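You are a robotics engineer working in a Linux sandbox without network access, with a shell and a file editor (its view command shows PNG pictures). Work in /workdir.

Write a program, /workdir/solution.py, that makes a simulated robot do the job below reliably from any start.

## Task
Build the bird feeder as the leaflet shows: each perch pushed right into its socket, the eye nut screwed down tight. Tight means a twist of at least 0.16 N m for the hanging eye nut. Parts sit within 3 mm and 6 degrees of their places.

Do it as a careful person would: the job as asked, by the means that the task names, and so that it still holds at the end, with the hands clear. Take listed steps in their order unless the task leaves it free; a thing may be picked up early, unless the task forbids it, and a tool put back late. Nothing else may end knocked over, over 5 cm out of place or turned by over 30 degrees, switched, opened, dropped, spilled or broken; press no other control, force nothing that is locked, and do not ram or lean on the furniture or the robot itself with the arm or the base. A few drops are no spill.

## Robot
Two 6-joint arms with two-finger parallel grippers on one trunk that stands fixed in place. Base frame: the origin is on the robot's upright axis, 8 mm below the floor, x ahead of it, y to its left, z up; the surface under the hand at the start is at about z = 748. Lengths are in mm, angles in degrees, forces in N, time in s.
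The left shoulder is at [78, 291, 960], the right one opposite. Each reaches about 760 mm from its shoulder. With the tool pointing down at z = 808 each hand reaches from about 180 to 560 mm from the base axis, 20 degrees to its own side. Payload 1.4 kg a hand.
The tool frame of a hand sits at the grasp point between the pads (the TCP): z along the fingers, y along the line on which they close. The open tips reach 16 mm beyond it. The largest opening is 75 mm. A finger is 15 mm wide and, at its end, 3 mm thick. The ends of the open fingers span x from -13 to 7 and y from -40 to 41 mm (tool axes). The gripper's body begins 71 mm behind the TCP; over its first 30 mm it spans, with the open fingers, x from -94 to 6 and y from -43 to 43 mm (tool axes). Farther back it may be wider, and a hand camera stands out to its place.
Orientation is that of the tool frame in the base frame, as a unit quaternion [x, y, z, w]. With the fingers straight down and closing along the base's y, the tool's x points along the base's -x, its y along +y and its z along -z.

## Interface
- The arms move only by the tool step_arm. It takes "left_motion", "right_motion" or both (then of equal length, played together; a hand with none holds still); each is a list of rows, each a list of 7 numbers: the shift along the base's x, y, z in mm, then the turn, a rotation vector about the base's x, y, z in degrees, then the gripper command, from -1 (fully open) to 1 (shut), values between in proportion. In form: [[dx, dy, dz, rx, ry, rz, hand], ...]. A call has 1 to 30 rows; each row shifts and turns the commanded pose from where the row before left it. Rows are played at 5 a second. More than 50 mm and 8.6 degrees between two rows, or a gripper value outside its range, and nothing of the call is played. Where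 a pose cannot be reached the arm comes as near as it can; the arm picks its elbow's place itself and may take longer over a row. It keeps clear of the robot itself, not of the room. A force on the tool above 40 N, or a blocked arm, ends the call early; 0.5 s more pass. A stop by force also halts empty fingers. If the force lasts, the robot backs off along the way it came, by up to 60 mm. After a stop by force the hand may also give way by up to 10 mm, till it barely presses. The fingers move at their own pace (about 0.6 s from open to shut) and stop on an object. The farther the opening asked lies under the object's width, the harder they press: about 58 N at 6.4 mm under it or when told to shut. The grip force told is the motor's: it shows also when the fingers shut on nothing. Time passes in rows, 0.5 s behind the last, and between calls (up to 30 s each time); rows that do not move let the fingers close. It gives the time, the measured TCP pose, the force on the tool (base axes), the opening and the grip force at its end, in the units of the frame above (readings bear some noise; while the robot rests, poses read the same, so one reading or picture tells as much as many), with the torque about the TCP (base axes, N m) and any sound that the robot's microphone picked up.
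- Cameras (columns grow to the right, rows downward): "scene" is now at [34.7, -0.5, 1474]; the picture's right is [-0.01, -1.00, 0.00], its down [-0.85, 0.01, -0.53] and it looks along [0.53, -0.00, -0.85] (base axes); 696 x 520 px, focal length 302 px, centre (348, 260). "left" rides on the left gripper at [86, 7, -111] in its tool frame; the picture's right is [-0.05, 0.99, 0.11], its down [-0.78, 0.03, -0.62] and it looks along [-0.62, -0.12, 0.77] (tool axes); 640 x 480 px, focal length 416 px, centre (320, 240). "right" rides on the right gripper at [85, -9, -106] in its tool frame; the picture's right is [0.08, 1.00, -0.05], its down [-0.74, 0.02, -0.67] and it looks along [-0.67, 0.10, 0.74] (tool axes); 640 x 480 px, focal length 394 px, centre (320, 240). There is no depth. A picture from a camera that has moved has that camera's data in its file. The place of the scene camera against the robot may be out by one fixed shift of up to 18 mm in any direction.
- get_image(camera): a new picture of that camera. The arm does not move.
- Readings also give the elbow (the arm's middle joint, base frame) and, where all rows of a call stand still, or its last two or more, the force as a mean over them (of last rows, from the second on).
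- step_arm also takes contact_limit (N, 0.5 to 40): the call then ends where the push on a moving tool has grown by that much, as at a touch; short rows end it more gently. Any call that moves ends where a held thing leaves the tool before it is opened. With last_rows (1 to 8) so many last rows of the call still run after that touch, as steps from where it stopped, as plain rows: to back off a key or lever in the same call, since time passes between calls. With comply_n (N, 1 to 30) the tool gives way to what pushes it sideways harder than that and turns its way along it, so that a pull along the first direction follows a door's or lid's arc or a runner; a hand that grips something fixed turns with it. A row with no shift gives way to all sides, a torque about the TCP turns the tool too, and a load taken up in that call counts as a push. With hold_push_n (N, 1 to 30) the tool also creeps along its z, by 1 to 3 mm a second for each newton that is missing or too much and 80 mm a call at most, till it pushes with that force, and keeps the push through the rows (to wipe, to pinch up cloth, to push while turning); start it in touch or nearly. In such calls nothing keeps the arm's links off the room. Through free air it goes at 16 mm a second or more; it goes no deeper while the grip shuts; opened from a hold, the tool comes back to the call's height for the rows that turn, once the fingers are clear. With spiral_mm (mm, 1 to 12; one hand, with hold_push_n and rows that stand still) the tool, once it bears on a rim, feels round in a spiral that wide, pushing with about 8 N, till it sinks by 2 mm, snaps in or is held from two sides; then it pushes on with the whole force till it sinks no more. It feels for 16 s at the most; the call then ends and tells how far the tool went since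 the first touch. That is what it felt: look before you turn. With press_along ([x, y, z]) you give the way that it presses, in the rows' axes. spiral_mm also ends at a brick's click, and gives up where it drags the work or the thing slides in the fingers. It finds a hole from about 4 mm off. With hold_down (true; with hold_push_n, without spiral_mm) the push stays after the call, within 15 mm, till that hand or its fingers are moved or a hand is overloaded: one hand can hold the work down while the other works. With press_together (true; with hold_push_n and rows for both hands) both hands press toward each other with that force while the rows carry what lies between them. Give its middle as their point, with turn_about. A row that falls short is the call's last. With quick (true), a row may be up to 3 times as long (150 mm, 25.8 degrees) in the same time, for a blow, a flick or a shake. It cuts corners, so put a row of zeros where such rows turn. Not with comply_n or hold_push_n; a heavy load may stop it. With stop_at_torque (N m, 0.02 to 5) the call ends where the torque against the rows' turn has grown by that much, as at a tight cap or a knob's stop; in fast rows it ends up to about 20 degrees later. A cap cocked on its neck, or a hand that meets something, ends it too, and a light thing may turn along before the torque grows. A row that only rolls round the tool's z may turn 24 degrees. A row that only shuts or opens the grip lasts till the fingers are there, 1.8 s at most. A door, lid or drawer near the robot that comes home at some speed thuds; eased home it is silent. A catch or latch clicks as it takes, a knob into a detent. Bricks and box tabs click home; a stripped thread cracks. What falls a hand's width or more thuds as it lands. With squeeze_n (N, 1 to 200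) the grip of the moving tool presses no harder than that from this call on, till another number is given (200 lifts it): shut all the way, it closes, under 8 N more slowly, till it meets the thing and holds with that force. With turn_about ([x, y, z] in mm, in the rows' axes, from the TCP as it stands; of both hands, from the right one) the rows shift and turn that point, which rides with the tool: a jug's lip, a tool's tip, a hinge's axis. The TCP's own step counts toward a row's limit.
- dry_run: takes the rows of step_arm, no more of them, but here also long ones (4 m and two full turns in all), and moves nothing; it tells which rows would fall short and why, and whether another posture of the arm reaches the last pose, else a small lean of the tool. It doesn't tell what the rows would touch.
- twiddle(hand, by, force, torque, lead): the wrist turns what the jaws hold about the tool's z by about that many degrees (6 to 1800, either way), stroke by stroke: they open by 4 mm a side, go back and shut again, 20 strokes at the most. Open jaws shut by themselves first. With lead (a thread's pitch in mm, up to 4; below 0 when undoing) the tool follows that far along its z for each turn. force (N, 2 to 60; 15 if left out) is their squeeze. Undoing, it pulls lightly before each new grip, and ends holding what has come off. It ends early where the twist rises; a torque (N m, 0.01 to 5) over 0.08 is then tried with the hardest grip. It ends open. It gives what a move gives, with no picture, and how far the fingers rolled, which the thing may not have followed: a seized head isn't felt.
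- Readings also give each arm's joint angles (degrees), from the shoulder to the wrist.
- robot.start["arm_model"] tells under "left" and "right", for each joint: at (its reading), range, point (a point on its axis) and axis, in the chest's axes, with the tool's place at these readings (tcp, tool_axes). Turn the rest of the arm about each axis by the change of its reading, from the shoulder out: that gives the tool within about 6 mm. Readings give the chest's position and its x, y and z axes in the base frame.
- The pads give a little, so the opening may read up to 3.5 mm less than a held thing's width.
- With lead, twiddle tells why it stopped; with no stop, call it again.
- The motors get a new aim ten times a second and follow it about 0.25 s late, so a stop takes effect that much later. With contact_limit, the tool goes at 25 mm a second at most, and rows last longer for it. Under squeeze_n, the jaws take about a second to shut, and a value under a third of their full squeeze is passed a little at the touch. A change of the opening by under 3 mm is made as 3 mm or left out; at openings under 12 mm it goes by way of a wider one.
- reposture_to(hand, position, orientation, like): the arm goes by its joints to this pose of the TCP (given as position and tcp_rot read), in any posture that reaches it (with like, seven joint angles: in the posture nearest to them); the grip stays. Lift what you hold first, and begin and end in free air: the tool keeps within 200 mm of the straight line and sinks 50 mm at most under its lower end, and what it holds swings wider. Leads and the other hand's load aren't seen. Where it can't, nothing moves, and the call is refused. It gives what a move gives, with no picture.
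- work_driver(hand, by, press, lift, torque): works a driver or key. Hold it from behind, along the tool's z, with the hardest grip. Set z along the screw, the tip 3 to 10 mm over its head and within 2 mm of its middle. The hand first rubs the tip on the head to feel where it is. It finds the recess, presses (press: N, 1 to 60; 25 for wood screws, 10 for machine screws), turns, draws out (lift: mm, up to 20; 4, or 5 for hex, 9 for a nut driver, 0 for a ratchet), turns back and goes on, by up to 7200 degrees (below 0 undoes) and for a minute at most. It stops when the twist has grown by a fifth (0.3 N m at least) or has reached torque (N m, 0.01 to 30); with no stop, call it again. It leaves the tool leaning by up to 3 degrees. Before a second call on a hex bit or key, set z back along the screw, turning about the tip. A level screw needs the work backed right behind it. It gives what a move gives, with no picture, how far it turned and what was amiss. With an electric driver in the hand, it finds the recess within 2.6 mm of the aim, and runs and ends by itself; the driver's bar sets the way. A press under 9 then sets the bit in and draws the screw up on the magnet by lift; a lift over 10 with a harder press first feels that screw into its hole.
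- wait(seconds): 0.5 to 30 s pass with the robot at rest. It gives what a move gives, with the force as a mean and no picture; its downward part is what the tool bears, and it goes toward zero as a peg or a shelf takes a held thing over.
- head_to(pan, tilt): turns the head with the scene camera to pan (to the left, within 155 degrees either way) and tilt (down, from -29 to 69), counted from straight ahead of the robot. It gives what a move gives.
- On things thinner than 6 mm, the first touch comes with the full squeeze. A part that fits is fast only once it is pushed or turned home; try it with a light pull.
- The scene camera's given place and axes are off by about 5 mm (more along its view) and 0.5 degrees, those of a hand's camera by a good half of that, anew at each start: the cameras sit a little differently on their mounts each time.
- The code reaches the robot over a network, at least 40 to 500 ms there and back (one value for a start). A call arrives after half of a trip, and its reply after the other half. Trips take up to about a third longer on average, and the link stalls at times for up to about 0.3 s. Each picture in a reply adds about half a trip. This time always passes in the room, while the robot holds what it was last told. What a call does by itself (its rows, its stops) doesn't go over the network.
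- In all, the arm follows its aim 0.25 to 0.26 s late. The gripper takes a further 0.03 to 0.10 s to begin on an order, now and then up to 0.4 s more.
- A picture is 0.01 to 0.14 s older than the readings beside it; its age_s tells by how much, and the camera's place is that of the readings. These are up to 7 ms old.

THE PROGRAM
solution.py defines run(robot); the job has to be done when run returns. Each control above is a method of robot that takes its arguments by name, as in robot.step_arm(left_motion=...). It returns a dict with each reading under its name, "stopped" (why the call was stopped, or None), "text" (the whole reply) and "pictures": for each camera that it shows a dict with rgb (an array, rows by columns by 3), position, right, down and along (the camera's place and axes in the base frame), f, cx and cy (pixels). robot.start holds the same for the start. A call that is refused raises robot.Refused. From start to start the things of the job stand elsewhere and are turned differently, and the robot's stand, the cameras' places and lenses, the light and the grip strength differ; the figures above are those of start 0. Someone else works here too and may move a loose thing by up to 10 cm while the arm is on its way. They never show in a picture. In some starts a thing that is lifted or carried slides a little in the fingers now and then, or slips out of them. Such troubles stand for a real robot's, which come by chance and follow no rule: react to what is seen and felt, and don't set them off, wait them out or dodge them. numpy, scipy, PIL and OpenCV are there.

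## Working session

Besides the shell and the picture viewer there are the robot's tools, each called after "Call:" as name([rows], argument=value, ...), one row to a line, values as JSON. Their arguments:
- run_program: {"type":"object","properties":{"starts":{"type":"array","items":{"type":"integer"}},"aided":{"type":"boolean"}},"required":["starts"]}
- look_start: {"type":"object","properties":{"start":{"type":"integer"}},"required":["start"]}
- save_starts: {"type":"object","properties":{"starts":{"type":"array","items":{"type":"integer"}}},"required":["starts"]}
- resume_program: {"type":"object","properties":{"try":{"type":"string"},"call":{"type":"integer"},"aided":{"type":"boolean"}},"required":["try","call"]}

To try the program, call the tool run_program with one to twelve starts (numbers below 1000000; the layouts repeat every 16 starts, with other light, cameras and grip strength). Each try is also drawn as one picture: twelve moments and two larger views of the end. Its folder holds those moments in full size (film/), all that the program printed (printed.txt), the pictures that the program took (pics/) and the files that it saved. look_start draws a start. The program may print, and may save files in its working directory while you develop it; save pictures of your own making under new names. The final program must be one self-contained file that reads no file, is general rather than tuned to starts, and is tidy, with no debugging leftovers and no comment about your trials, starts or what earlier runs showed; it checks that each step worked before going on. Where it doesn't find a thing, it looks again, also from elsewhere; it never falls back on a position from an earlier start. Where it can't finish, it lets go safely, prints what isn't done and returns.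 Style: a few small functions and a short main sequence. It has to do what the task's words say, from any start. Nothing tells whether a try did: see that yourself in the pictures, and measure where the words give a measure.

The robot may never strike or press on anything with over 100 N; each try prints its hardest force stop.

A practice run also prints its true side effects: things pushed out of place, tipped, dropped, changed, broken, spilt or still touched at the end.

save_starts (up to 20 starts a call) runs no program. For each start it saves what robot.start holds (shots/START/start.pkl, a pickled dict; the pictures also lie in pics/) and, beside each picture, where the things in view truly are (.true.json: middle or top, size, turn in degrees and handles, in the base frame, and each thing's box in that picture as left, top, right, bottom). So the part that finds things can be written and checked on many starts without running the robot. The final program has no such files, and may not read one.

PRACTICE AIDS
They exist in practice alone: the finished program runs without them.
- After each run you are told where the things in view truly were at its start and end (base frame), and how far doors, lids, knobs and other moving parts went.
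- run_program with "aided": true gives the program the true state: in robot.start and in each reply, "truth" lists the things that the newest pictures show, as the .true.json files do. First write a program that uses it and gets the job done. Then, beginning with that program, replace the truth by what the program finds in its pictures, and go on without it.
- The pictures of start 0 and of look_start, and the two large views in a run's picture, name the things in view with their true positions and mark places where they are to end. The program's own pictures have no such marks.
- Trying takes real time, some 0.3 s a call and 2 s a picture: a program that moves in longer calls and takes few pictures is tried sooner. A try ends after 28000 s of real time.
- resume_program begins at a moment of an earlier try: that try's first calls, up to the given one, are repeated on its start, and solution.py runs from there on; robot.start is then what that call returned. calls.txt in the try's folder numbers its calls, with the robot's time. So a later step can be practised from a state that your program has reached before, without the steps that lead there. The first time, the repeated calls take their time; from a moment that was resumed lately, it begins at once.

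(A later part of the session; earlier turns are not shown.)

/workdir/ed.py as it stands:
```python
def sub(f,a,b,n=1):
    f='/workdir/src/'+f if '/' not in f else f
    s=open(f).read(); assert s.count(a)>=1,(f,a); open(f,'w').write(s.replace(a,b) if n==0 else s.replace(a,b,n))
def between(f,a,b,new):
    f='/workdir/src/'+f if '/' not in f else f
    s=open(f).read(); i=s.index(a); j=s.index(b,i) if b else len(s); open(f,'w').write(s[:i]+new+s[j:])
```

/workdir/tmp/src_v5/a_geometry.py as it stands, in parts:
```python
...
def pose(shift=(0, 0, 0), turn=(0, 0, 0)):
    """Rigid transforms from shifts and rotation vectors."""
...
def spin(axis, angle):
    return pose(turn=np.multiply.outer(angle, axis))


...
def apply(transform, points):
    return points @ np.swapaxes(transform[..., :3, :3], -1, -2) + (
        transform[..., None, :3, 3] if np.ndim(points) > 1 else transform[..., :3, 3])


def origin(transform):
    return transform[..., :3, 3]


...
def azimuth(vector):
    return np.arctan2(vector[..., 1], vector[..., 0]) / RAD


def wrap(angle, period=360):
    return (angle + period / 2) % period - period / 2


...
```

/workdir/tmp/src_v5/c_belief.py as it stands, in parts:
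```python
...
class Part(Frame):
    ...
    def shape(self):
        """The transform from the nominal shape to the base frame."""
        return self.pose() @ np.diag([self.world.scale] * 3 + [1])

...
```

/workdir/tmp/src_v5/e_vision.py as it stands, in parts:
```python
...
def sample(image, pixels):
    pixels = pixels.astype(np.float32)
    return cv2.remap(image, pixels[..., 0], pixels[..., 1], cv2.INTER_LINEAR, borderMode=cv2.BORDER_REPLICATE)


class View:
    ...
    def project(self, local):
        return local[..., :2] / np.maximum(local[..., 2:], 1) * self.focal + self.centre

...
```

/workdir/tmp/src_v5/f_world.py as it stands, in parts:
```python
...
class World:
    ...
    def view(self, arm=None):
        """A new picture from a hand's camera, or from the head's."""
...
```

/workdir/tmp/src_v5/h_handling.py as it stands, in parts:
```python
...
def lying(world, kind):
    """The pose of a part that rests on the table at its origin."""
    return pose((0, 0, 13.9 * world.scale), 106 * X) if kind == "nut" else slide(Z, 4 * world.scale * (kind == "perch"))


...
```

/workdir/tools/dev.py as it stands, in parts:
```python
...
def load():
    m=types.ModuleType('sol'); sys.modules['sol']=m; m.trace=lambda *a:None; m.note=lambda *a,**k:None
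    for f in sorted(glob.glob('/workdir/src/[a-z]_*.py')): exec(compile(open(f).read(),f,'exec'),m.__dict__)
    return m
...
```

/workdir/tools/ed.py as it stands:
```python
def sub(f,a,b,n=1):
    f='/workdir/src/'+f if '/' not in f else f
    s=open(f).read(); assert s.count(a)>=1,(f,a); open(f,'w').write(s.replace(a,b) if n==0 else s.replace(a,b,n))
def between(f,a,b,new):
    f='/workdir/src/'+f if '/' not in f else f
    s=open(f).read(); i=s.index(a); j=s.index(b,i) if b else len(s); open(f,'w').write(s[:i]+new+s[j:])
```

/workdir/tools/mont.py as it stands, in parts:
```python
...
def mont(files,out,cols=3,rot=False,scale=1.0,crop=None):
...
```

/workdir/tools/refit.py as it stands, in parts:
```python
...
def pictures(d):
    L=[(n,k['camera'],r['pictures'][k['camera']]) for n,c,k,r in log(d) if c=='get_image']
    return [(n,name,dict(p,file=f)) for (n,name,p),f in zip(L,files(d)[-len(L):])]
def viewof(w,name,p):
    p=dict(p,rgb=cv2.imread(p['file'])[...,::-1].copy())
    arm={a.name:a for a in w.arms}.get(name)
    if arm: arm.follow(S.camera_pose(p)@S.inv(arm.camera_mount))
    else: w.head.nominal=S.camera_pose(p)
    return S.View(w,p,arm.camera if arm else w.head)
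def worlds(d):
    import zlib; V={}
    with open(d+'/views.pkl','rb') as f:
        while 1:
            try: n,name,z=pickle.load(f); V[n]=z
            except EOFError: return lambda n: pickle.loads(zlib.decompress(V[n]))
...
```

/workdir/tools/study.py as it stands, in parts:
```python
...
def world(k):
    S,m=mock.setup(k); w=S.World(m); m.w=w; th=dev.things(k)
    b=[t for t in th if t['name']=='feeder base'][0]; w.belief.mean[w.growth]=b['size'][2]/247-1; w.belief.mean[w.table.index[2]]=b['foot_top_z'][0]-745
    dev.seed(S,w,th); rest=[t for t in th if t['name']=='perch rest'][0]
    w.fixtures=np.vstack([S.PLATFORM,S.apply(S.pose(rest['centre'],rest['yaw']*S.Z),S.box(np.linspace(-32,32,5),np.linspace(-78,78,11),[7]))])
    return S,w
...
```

View /workdir/tmp/m.png

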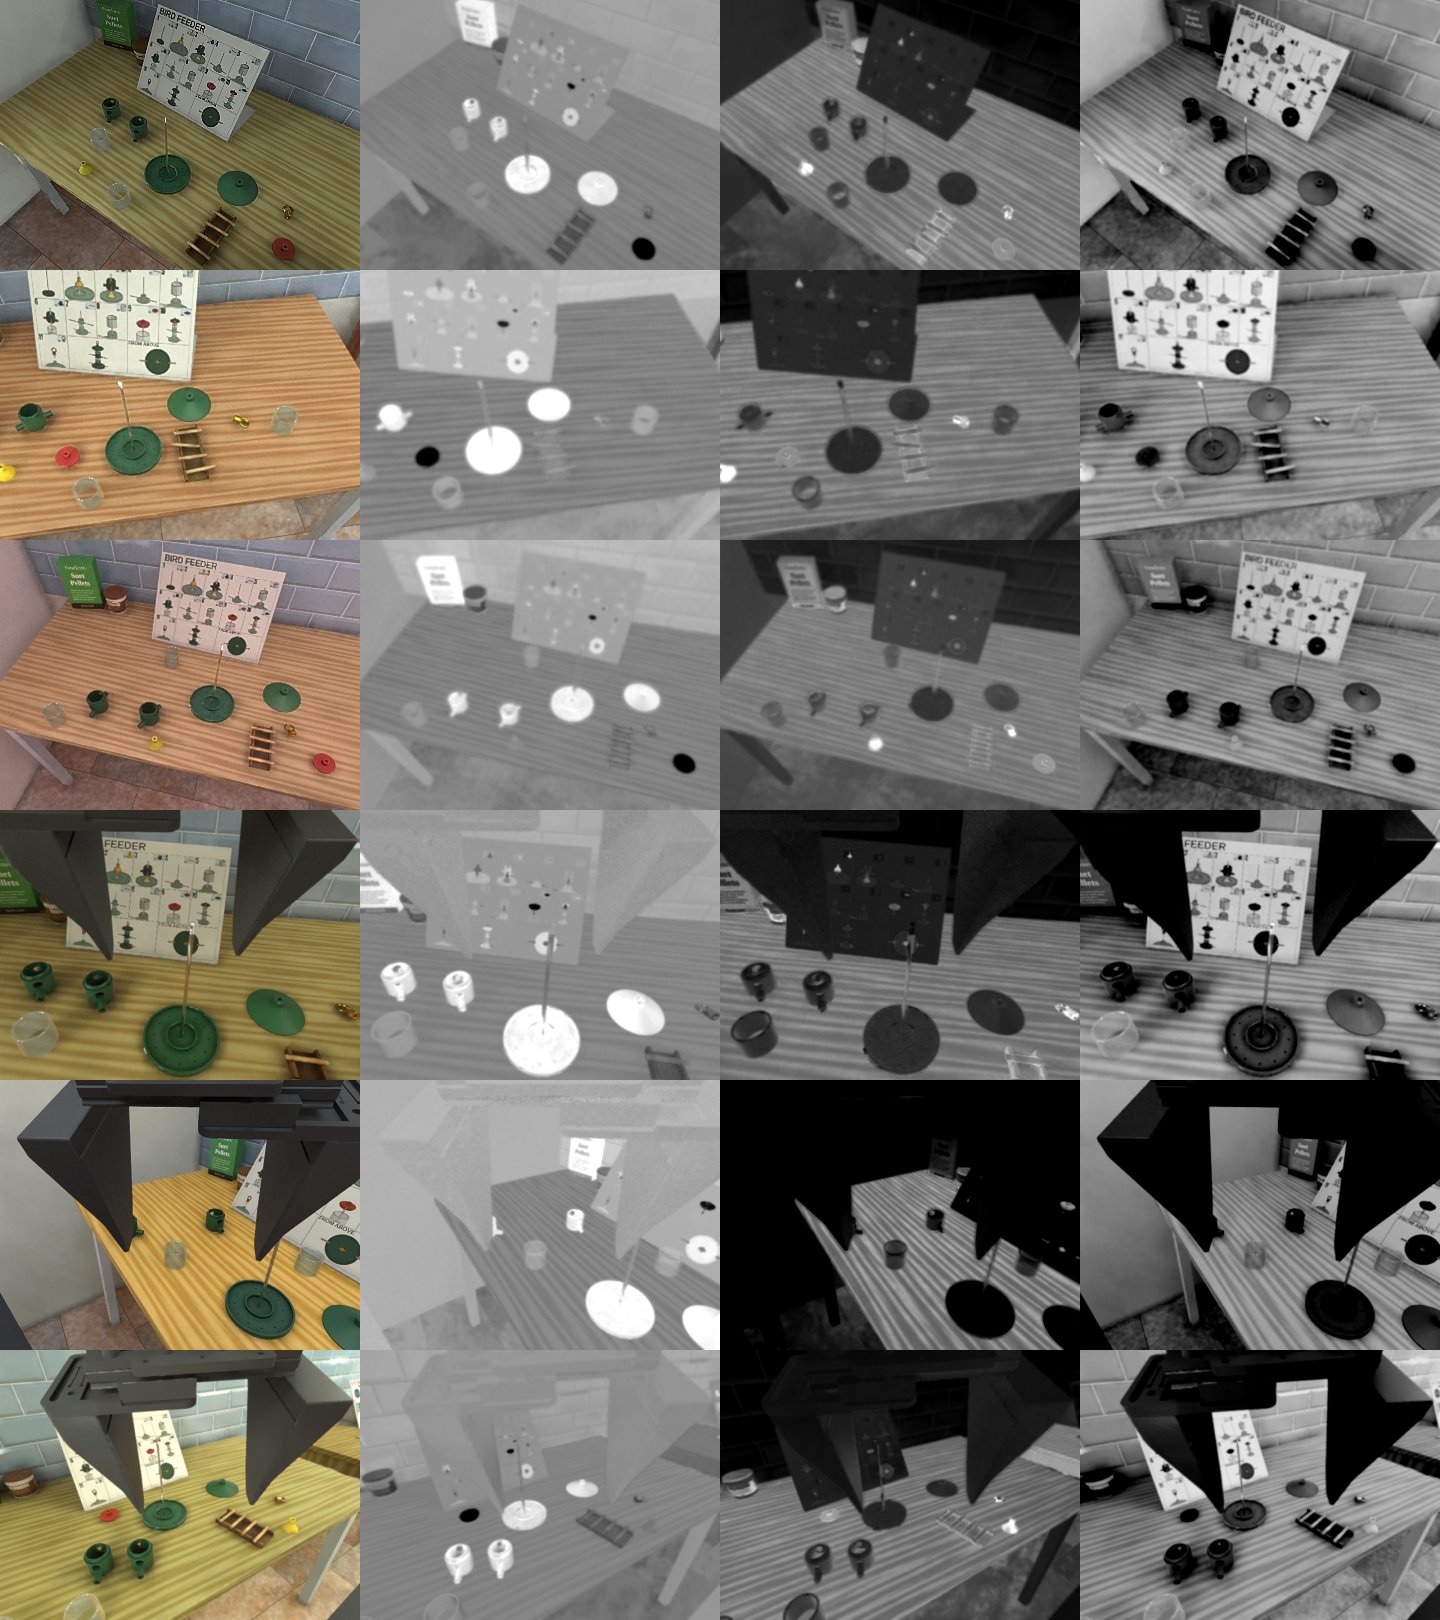

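```bash
cd /workdir && cat > src/l_detect.py <<'E'
# ---------------------------------------------------------------- finding loose parts

# Weights on log RGB that give about 1 for a part against the table, and the range of its brightness against it.
GREEN = (-2, 2, 0), (-9, 0.1)
TINTS = {"base": GREEN, "roof": GREEN, "ring": ((-2, 2, 0), (-9, -0.25)), "lid": ((1.6, -1.6, 0), (-9, 0)),
         "cone": ((0.7, 1, -1.7), (-0.6, 9)), "nut": ((1.2, 1, -2.2), (-9, 0.3)), "tube": ((-3, -0.4, 3), (-0.45, 9)),
         "perch": ((0, 0.7, 0.7), (-0.5, 9))}


def stances(world, kind):
    """The poses in which a part can rest on the table at its origin; the usual one comes first."""
    return lying(world, kind)[None]


def centroid(polygon):
    moments = cv2.moments(polygon)
    return np.array([moments["m10"], moments["m01"]]) / (moments["m00"] + 1e-9)


def overlap(first, second):
    common = cv2.intersectConvexConvex(first, second)[0]
    return common / (cv2.contourArea(first) + cv2.contourArea(second) - common + 1e-9)


class Scan:
    """A view seen as patches of colour that stand out from the table."""

    def __init__(self, view):
        self.view, self.world = view, view.world
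        spots = box(np.arange(380, 661, 10), np.arange(-350, 351, 10), [0])
        if self.world.area is not None:
            spots = box(np.arange(200, 800, 10), np.arange(-600, 601, 10), [0])
            spots = spots[((spots + Z) @ self.world.area.T).max(1) < 30]
        pixels = view.project(apply(inv(view.camera.pose()), spots + self.world.level * Z))
        pixels = tuple(pixels[((pixels > 0) & (pixels < view.rgb.shape[1::-1])).all(1), ::-1].astype(int).T)
        tones = np.log(cv2.GaussianBlur(view.rgb.astype(np.float32), (0, 0), 0.8) + 8)
        table = tones[pixels][self.open_to_sight()[pixels]]
        self.tones = tones - np.median(table, 0) if len(table) > 30 else None

    def silhouette(self, kind, place):
        cloud = CLOUDS[kind][CLOUDS[kind][:, 2] < (12 if kind == "base" else 99)] * self.world.scale
        pixels = self.view.project(apply(inv(self.view.camera.pose()) @ place, cloud))
        return cv2.convexHull(pixels.clip(-3000, 3000).astype(np.float32))

    def filled(self, polygon, growth=0):
        mask = cv2.fillConvexPoly(np.zeros(self.view.rgb.shape[:2], np.uint8), np.rint(polygon).astype(np.int32), 1)
        return cv2.dilate(mask, np.ones((2 * growth + 1,) * 2, np.uint8)) > 0

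    def open_to_sight(self, *ignore):
        """The pixels that neither the robot nor a known part covers."""
        covered = [self.filled(self.silhouette(part.kind, part.pose()), 1) for part in self.world.parts if part not in ignore]
        return np.isinf(self.view.robot_depth) & ~np.any(covered, 0)

    def likeness(self, kind):
        likeness = self.tones @ np.float32(TINTS[kind][0])
        if kind == "perch":
            size = int(12 * self.view.focal / (origin(self.view.camera.pose())[2] - self.world.level)) | 1
            return cv2.morphologyEx(likeness, cv2.MORPH_TOPHAT, cv2.getStructuringElement(cv2.MORPH_ELLIPSE, (size + 2,) * 2))
        return likeness

    def presence(self, part):
        """How well a part's colour stands out where it is believed to be; None if that can't be seen."""
        polygon = self.silhouette(part.kind, part.pose())
        inside, around = (self.filled(polygon, growth) & self.open_to_sight(part) for growth in (0, 7))
        if self.tones is None or inside.sum() < 0.7 * cv2.contourArea(polygon) + 5 or around.sum() < inside.sum() + 20:
            return None
        likeness = self.likeness(part.kind).clip(0, 1)
        return likeness[inside].mean() - np.quantile(likeness[around & ~inside], 0.3)

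    def on_plane(self, pixel, height):
        camera = self.view.camera.pose()
        ray = camera[:3, :3] @ np.r_[(pixel - self.view.centre) / self.view.focal, 1]
        return origin(camera) + ray * (self.world.level + height - origin(camera)[2]) / min(ray[2], -1e-3)

    def patches(self, kind):
        """The outlines of patches that have about a part's colour and size and lie on the table."""
        likeness, free = self.likeness(kind), self.open_to_sight()
        table = norm(np.diff(self.tones), axis=2) < 0.22
        for level in (0.25, 0.37, 0.55, 0.8):
            mask = ((likeness > level) & free).astype(np.uint8)
            for contour in cv2.findContours(mask, cv2.RETR_EXTERNAL, cv2.CHAIN_APPROX_SIMPLE)[0]:
                polygon = cv2.convexHull(np.float32(contour + [(0.5, 0), (-0.5, 0), (0, 0.5), (0, -0.5)]).reshape(-1, 2))
                spot = self.on_plane(centroid(polygon), 15)
                if cv2.contourArea(polygon) < 25 or not (180 < spot[0] < 900 and abs(spot[1]) < 700):
                    continue
                expected = self.silhouette(kind, pose(spot - 15 * Z) @ lying(self.world, kind))
                if 0.35 < cv2.contourArea(polygon) / (cv2.contourArea(expected) + 1) < 2.2:
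                    inside = self.filled(polygon)
                    around = self.filled(polygon, 6) & ~self.filled(polygon, 2)
                    darkest, brightest = TINTS[kind][1]
                    if darkest < np.median(self.tones[inside, 1]) < brightest and table[around].mean() > 0.4:
                        yield polygon, min(likeness[inside].mean(), 1)

    def candidates(self, kind):
        """Poses in which a part would cover one of the patches, with a score, the best first."""
        found = []
        for polygon, strength in self.patches(kind):
            for stance in stances(self.world, kind):
                height = 15.7 if kind == "perch" else apply(stance, CLOUDS[kind])[:, 2].clip(0, 58).mean()
                spot = self.on_plane(centroid(polygon), height)
                for yaw in range(0, {"ring": 180, "perch": 180, "nut": 360}.get(kind, 1), 10):
                    place = pose(spot - (height - 11.7 * (kind == "perch")) * Z, yaw * Z) @ stance
                    place = pose(spot - self.on_plane(centroid(self.silhouette(kind, place)), height)) @ place
                    found.append((overlap(polygon, self.silhouette(kind, place)), strength, place))
        return sorted(found, key=lambda entry: -entry[0] - 0.3 * entry[1])


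E
cat > tmp/dt.py <<'E'
import sys; sys.path.insert(0,'/workdir/tools'); from refit import *
R={}
for d in (sorted(glob.glob('/workdir/runs/033_*'))+sorted(glob.glob('/workdir/runs/032_*')))[int(sys.argv[1])::2]:
    W=worlds(d); P=pictures(d)[:15]
    for i,(n,name,p) in enumerate(P):
        w=W(P[1][0] if i==0 else n); v=viewof(w,name,p)
        for q in w.parts: S.fit(v,q)
        if i>2: w.area=S.ConvexHull(np.array([S.origin(q.pose())[:2] for q in w.parts])).equations
        sc=S.Scan(v); allp=list(w.parts)
        if sc.tones is None: continue
        pres={q:sc.presence(q) for q in allp}
        for j,kind in enumerate(dev.ORDER):
            w.parts=[q for q in allp if q.kind in dev.ORDER[:j]]; mine=[q for q in allp if q.kind==kind]
            C=sc.candidates(kind); cen=lambda T:S.apply(T,S.CLOUDS[kind][S.CLOUDS[kind][:,2]<60].mean(0))
            dist=lambda c,q:S.norm(cen(c[2])-cen(q.pose()))
            for q in mine:
                c=[c for c in C if dist(c,q)<14]
                if pres[q] is not None: R.setdefault((kind,name=='scene','true'),[]).append((*(c[0][:2] if c else (0,0)),pres[q],abs(S.wrap(S.azimuth(c[0][2][:3,0])-S.azimuth(q.pose()[:3,0]),360 if kind=='nut' else 180)) if c else 0,d[-3:],i))
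            c=[c for c in C if min(dist(c,q) for q in mine)>25]
            if c: R.setdefault((kind,name=='scene','false'),[]).append((*c[0][:2],0,0,d[-3:],i,min((round(dist(c[0],q)),q.kind) for q in allp)))
pickle.dump(R,open(f'/workdir/tmp/dt{sys.argv[1]}.pkl','wb'))
E
cat > tmp/dt2.py <<'E'
import pickle,numpy as np
np.set_printoptions(precision=2,suppress=True,linewidth=200)
R={}
for i in (0,1):
    for k,v in pickle.load(open(f'/workdir/tmp/dt{i}.pkl','rb')).items(): R.setdefault(k,[]).extend(v)
for k in sorted(R):
    A=np.array([x[:4] for x in R[k]])
    if k[2]=='true': print(k[0],'scene' if k[1] else 'hand',len(A),'iou',np.percentile(A[:,0],(2,10,25,50)),'str',np.percentile(A[A[:,0]>0,1],(2,25)),'pres',np.percentile(A[:,2],(0,5,50)),*(['yaw',np.percentile(A[:,3],(50,80,95)).round()] if k[0] in('ring','nut','perch') else []))
    else: print('    false',k[0],k[1],len(A),[f'{x[0]:.2f}/{x[1]:.2f} {x[4]}:{x[5]} {x[6][1]}{x[6][0]}' for x in sorted(R[k],key=lambda x:-x[0]-.3*x[1])[:4]])
E
time (python3 tmp/dt.py 0 & python3 tmp/dt.py 1; wait); python3 tmp/dt2.py
```

```text
Traceback (most recent call last):
  File "/workdir/tmp/dt.py", line 19, in <module>
    c=[c for c in C if min(dist(c,q) for q in mine)>25]
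                       ~~~^^^^^^^^^^^^^^^^^^^^^^^^^
ValueError: min() iterable argument is empty

real	5m20.492s
user	9m18.640s
sys	0m1.048s
Traceback (most recent call last):
  File "/workdir/tmp/dt2.py", line 5, in <module>
    for k,v in pickle.load(open(f'/workdir/tmp/dt{i}.pkl','rb')).items(): R.setdefault(k,[]).extend(v)
                           ~~~~^^^^^^^^^^^^^^^^^^^^^^^^^^^^^^^^
FileNotFoundError: [Errno 2] No such file or directory: '/workdir/tmp/dt1.pkl'
```

```bash
cd /workdir && python3 - <<'E'
from ed import *
sub('l_detect.py','self.view, self.world = view, view.world','self.view, self.world, self.camera = view, view.world, view.camera.pose()')
sub('l_detect.py','inv(view.camera.pose())','inv(self.camera)')
sub('l_detect.py','inv(self.view.camera.pose())','inv(self.camera)')
sub('l_detect.py','''        camera = self.view.camera.pose()
        ray = camera[:3, :3] @ np.r_[(pixel - self.view.centre) / self.view.focal, 1]
        return origin(camera) + ray * (self.world.level + height - origin(camera)[2]) / min(ray[2], -1e-3)''','''        ray = self.camera[:3, :3] @ np.r_[(pixel - self.view.centre) / self.view.focal, 1]
        return origin(self.camera) + ray * (self.world.level + height - origin(self.camera)[2]) / min(ray[2], -1e-3)''')
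sub('l_detect.py','origin(self.view.camera.pose())','origin(self.camera)')
sub('/workdir/tmp/dt.py',"C=sc.candidates(kind);","\n            if len(mine)<S.KIT.count(kind): continue\n            C=sc.candidates(kind);")
E
export OMP_NUM_THREADS=1 OPENBLAS_NUM_THREADS=1; time (python3 tmp/dt.py 0 & python3 tmp/dt.py 1; wait); python3 tmp/dt2.py
```

```text
    false base False 123 ['0.76/1.00 101:12 base27', '0.73/1.00 t98:6 base30', '0.71/1.00 101:11 roof3', '0.71/1.00 t15:12 roof0']
base hand 74 iou [0.   0.84 0.94 0.98] str [0.83 1.  ] pres [0.66 0.82 0.92]
    false base True 48 ['0.74/1.00 101:2 roof4', '0.73/1.00 t99:2 roof2', '0.72/1.00 t99:1 roof1', '0.72/1.00 101:1 roof4']
base scene 48 iou [0.92 0.96 0.97 0.98] str [0.74 0.92] pres [0.73 0.75 0.87]
    false cone False 95 ['0.68/0.97 101:9 nut10', '0.71/0.87 101:11 nut13', '0.67/1.00 101:10 nut11', '0.64/1.00 t97:14 nut10']
cone hand 44 iou [0.   0.51 0.84 0.93] str [0.31 0.73] pres [0.05 0.11 0.79]
    false cone True 47 ['0.69/0.70 rt0:0 nut10', '0.66/0.74 104:0 nut11', '0.70/0.62 t99:1 nut13', '0.70/0.62 rt0:2 nut10']
cone scene 47 iou [0.   0.83 0.9  0.91] str [0.42 0.69] pres [0.1  0.2  0.75]
    false lid False 44 ['0.78/0.33 rt3:6 perch17', '0.73/0.34 rt3:14 perch20', '0.73/0.26 t98:14 tube432', '0.70/0.34 102:8 ring371']
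lid hand 48 iou [0.6  0.96 0.97 0.97] str [0.65 0.97] pres [0.4  0.77 0.91]
    false lid True 31 ['0.72/0.40 102:0 ring362', '0.71/0.37 102:2 ring366', '0.72/0.27 rt3:1 ring403', '0.73/0.23 rt3:2 ring407']
lid scene 44 iou [0.96 0.96 0.96 0.97] str [0.64 0.89] pres [0.62 0.71 0.86]
    false nut False 114 ['0.93/0.78 rt9:9 nut46', '0.79/1.00 106:9 nut25', '0.82/0.71 t15:6 perch37', '0.76/0.86 t15:7 perch34']
nut hand 65 iou [0.   0.77 0.9  0.93] str [0.38 0.66] pres [0.08 0.3  0.63] yaw [ 4. 10. 43.]
    false nut True 45 ['0.78/0.87 t99:2 perch29', '0.78/0.84 t99:1 perch29', '0.72/0.86 t99:0 perch30', '0.80/0.59 102:2 ring361']
nut scene 48 iou [0.48 0.8  0.88 0.91] str [0.24 0.45] pres [0.25 0.28 0.6 ] yaw [  5.  14. 124.]
    false perch False 142 ['0.86/0.59 101:6 lid142', '0.90/0.37 105:5 tube247', '0.89/0.38 106:7 tube80', '0.70/1.00 t98:12 perch29']
perch hand 206 iou [0.   0.   0.   0.56] str [0.58 0.91] pres [0.07 0.58 0.83] yaw [1. 4. 5.]
    false perch True 48 ['0.92/0.28 rt0:0 roof343', '0.90/0.22 105:1 tube123', '0.80/0.54 100:2 lid213', '0.88/0.24 rt3:2 tube80']
perch scene 192 iou [0.   0.52 0.56 0.6 ] str [0.55 0.74] pres [0.41 0.54 0.71] yaw [2. 5. 7.]
    false ring False 22 ['0.66/0.86 t96:13 ring32', '0.63/0.84 rt0:13 ring31', '0.57/1.00 t15:13 ring54', '0.65/0.68 107:13 ring36']
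ring hand 152 iou [0.   0.68 0.89 0.95] str [0.57 0.83] pres [0.44 0.56 0.75] yaw [ 2.  6. 28.]
    false ring True 5 ['0.81/0.26 t99:1 tube238', '0.71/0.38 t15:0 roof301', '0.66/0.37 t15:2 roof303', '0.68/0.28 rt9:0 perch193']
ring scene 95 iou [0.85 0.87 0.9  0.93] str [0.57 0.69] pres [0.52 0.54 0.67] yaw [ 3.  7. 10.]
    false roof False 109 ['0.77/0.92 106:5 ring35', '0.75/0.98 101:13 ring44', '0.74/0.99 106:8 ring42', '0.74/0.96 rt9:7 ring38']
roof hand 69 iou [0.73 0.87 0.96 0.98] str [0.72 0.98] pres [0.65 0.74 0.9 ]
    false roof True 48 ['0.83/0.38 t15:1 roof347', '0.63/0.89 t98:1 ring26', '0.60/0.88 t98:2 ring25', '0.61/0.84 t98:0 ring26']
roof scene 48 iou [0.93 0.94 0.97 0.97] str [0.75 0.88] pres [0.72 0.74 0.85]
    false tube False 116 ['0.71/1.00 107:12 tube123', '0.75/0.58 t99:11 lid379', '0.77/0.49 106:8 perch63', '0.61/1.00 101:14 ring221']
tube hand 128 iou [0.   0.   0.76 0.94] str [0.46 0.86] pres [0.27 0.54 0.84]
    false tube True 40 ['0.78/0.86 t99:0 roof235', '0.70/0.60 t99:1 lid389', '0.59/0.81 104:0 cone162', '0.58/0.81 104:2 cone168']
tube scene 94 iou [0.   0.91 0.92 0.93] str [0.49 0.66] pres [0.46 0.53 0.74]
real	1m56.728s
user	3m43.544s
sys	0m1.022s
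```

```bash
cd /workdir && cat > tmp/dt3.py <<'E'
import sys; sys.path.insert(0,'/workdir/tools'); from refit import *; from mont import mont
R={}
for i in (0,1):
    for k,v in pickle.load(open(f'/workdir/tmp/dt{i}.pkl','rb')).items(): R.setdefault(k,[]).extend(v)
ims=[]
for kind,scene,cnt in [('cone',1,3),('cone',0,3),('nut',1,2),('nut',0,2),('perch',0,4),('tube',1,1)]:
    seen=set()
    for x in sorted(R[kind,scene,'true'],key=lambda x:x[0]+x[2]*(kind!='perch')):
        if x[4] in seen: continue
        seen.add(x[4])
        if len(seen)>cnt: break
        d=[d for d in glob.glob('/workdir/runs/03[23]_*') if d.endswith(x[4])][0]; P=pictures(d); n,name,p=P[x[5]]; w=worlds(d)(P[max(1,x[5])][0]); v=viewof(w,name,p)
        for q in w.parts: S.fit(v,q)
        sc=S.Scan(v)
        if sc.tones is None: continue
        q=min((q for q in w.parts if q.kind==kind and sc.presence(q) is not None),key=lambda q:abs(sc.presence(q)-x[2])); c=S.centroid(sc.silhouette(kind,q.pose())); r=50 if scene else 100
        print(kind,x)
        for im in (v.rgb,np.dstack([np.clip(64+sc.likeness(kind)*160,0,255).astype(np.uint8)]*3)): ims.append(cv2.resize(cv2.getRectSubPix(im,(r,r),tuple(c)),(200,200)))
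mont(ims,'/workdir/tmp/m.png',6)
E
python3 tmp/dt3.py | sed -E 's/np.float(32|64)//g; s/([0-9]\.[0-9]{2})[0-9]+/\1/g'
```

```text
cone (0, 0, (0.10), 0, '105', 0)
cone (0.79, (0.42), (0.38), (87.99), 'rt0', 2)
cone (0.86, (0.41), (0.38), (32.00), 'rt3', 2)
cone (0, 0, (0.04), 0, '105', 8)
cone (0.42, (0.30), (0.20), (87.99), 'rt0', 8)
cone (0.71, (0.59), (0.49), (31.99), 'rt3', 8)
nut (0.45, (0.38), (0.24), (91.76), '105', 1)
nut (0.68, (0.38), (0.25), (3.23), '100', 2)
nut (0, 0, (0.08), 0, 'rt9', 9)
nut (0, 0, (0.22), 0, '105', 14)
perch (0, 0, (0.75), 0, '104', 7)
perch (0, 0, (0.82), 0, '106', 6)
perch (0, 0, (0.88), 0, 't96', 7)
perch (0, 0, (0.59), 0, 't98', 6)
tube (0, 0, (0.62), 0, '104', 2)
```

View /workdir/tmp/m.png

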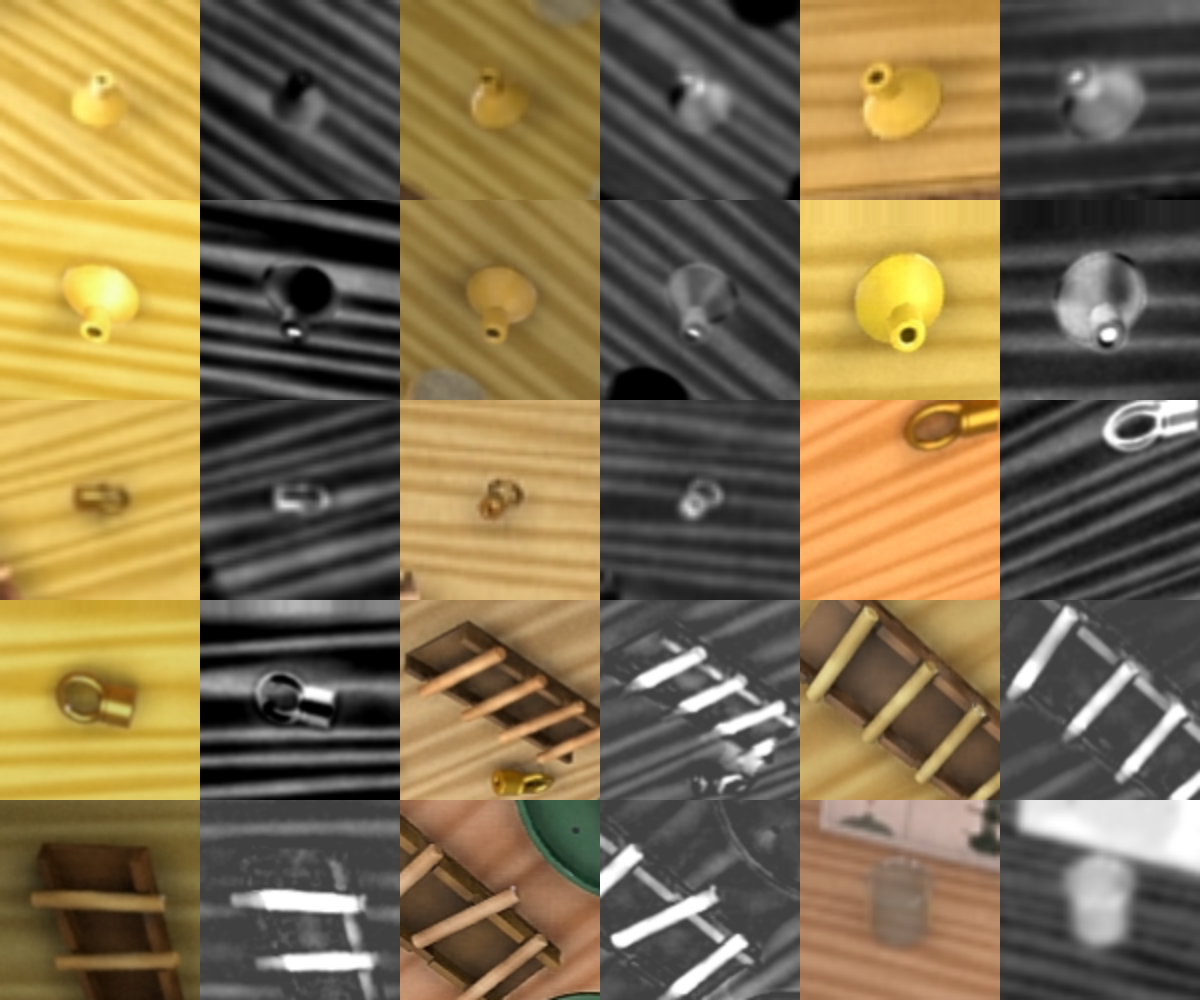

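```bash
cd /workdir && cat > tmp/gr.py <<'E'
import sys; sys.path.insert(0,'/workdir/tools'); from refit import *; from mont import mont
ims=[]
for d,i in [('033_start105',2),('033_start105',8),('032_start0',8),('033_start100',2),('032_start3',-1),('033_start104',2)]:
    d='/workdir/runs/'+d; n,name,p=pictures(d)[i]; w=worlds(d)(n); v=viewof(w,name,p)
    for q in w.parts: S.fit(v,q)
    L=np.log(cv2.GaussianBlur(v.rgb.astype(np.float32),(0,0),1)+8)
    K=np.array([[v.focal,0,v.centre[0]],[0,v.focal,v.centre[1]],[0,0,1]]); H=K@(S.inv(v.camera.pose())@w.table.pose())[:3,[0,1,3]]
    sp=S.box(np.arange(380,661,7),np.arange(-350,351,7),[1]); f=lambda s:(lambda h:h[...,:2]/h[...,2:])(s@H.T); px=f(sp); sp=sp[((px>30)&(px<(610,450))).all(1)]
    ang=np.arange(0,180,.5); D=25*S.spin(S.Z,ang)[:,None,:3,0]
    cost=np.minimum(abs(S.sample(L[...,1].copy(),f(sp+D))-S.sample(L[...,1].copy(),f(sp-D))),.1).mean(1); a=cost.argmin(); print(ang[a],cost[a],np.median(cost))
    st=[cv2.warpPerspective(L,H@(np.eye(3)+np.outer(D[a,0]*k,S.Z))@S.inv(H),L.shape[1::-1],borderMode=cv2.BORDER_REPLICATE) for k in np.linspace(-3,3,13)]
    T=L-np.median(st,0); R,G,B=T.transpose(2,0,1)
    A=np.sqrt(cv2.GaussianBlur(4*(G-R)**2+((R+G)/2-B)**2+.5*G**2,(0,0),1))
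    row=[v.rgb,np.clip(128+T*400,0,255).astype(np.uint8),np.dstack([np.clip(A*1000,0,255).astype(np.uint8)]*3)]
    ims+=[cv2.resize(im[90:360,170:530] if name=='scene' else im[::-1,::-1],(360,270),interpolation=cv2.INTER_AREA) for im in row[::2]]
mont(ims,'/workdir/tmp/m.png',4)
E
python3 tmp/gr.py
```

```text
80.5 0.06576706 0.07383193
79.5 0.06424067 0.07408136
53.5 0.06122979 0.07327618
82.0 0.053438757 0.06905784
91.0 0.06477199 0.07546352
73.5 0.060339466 0.070397764
```

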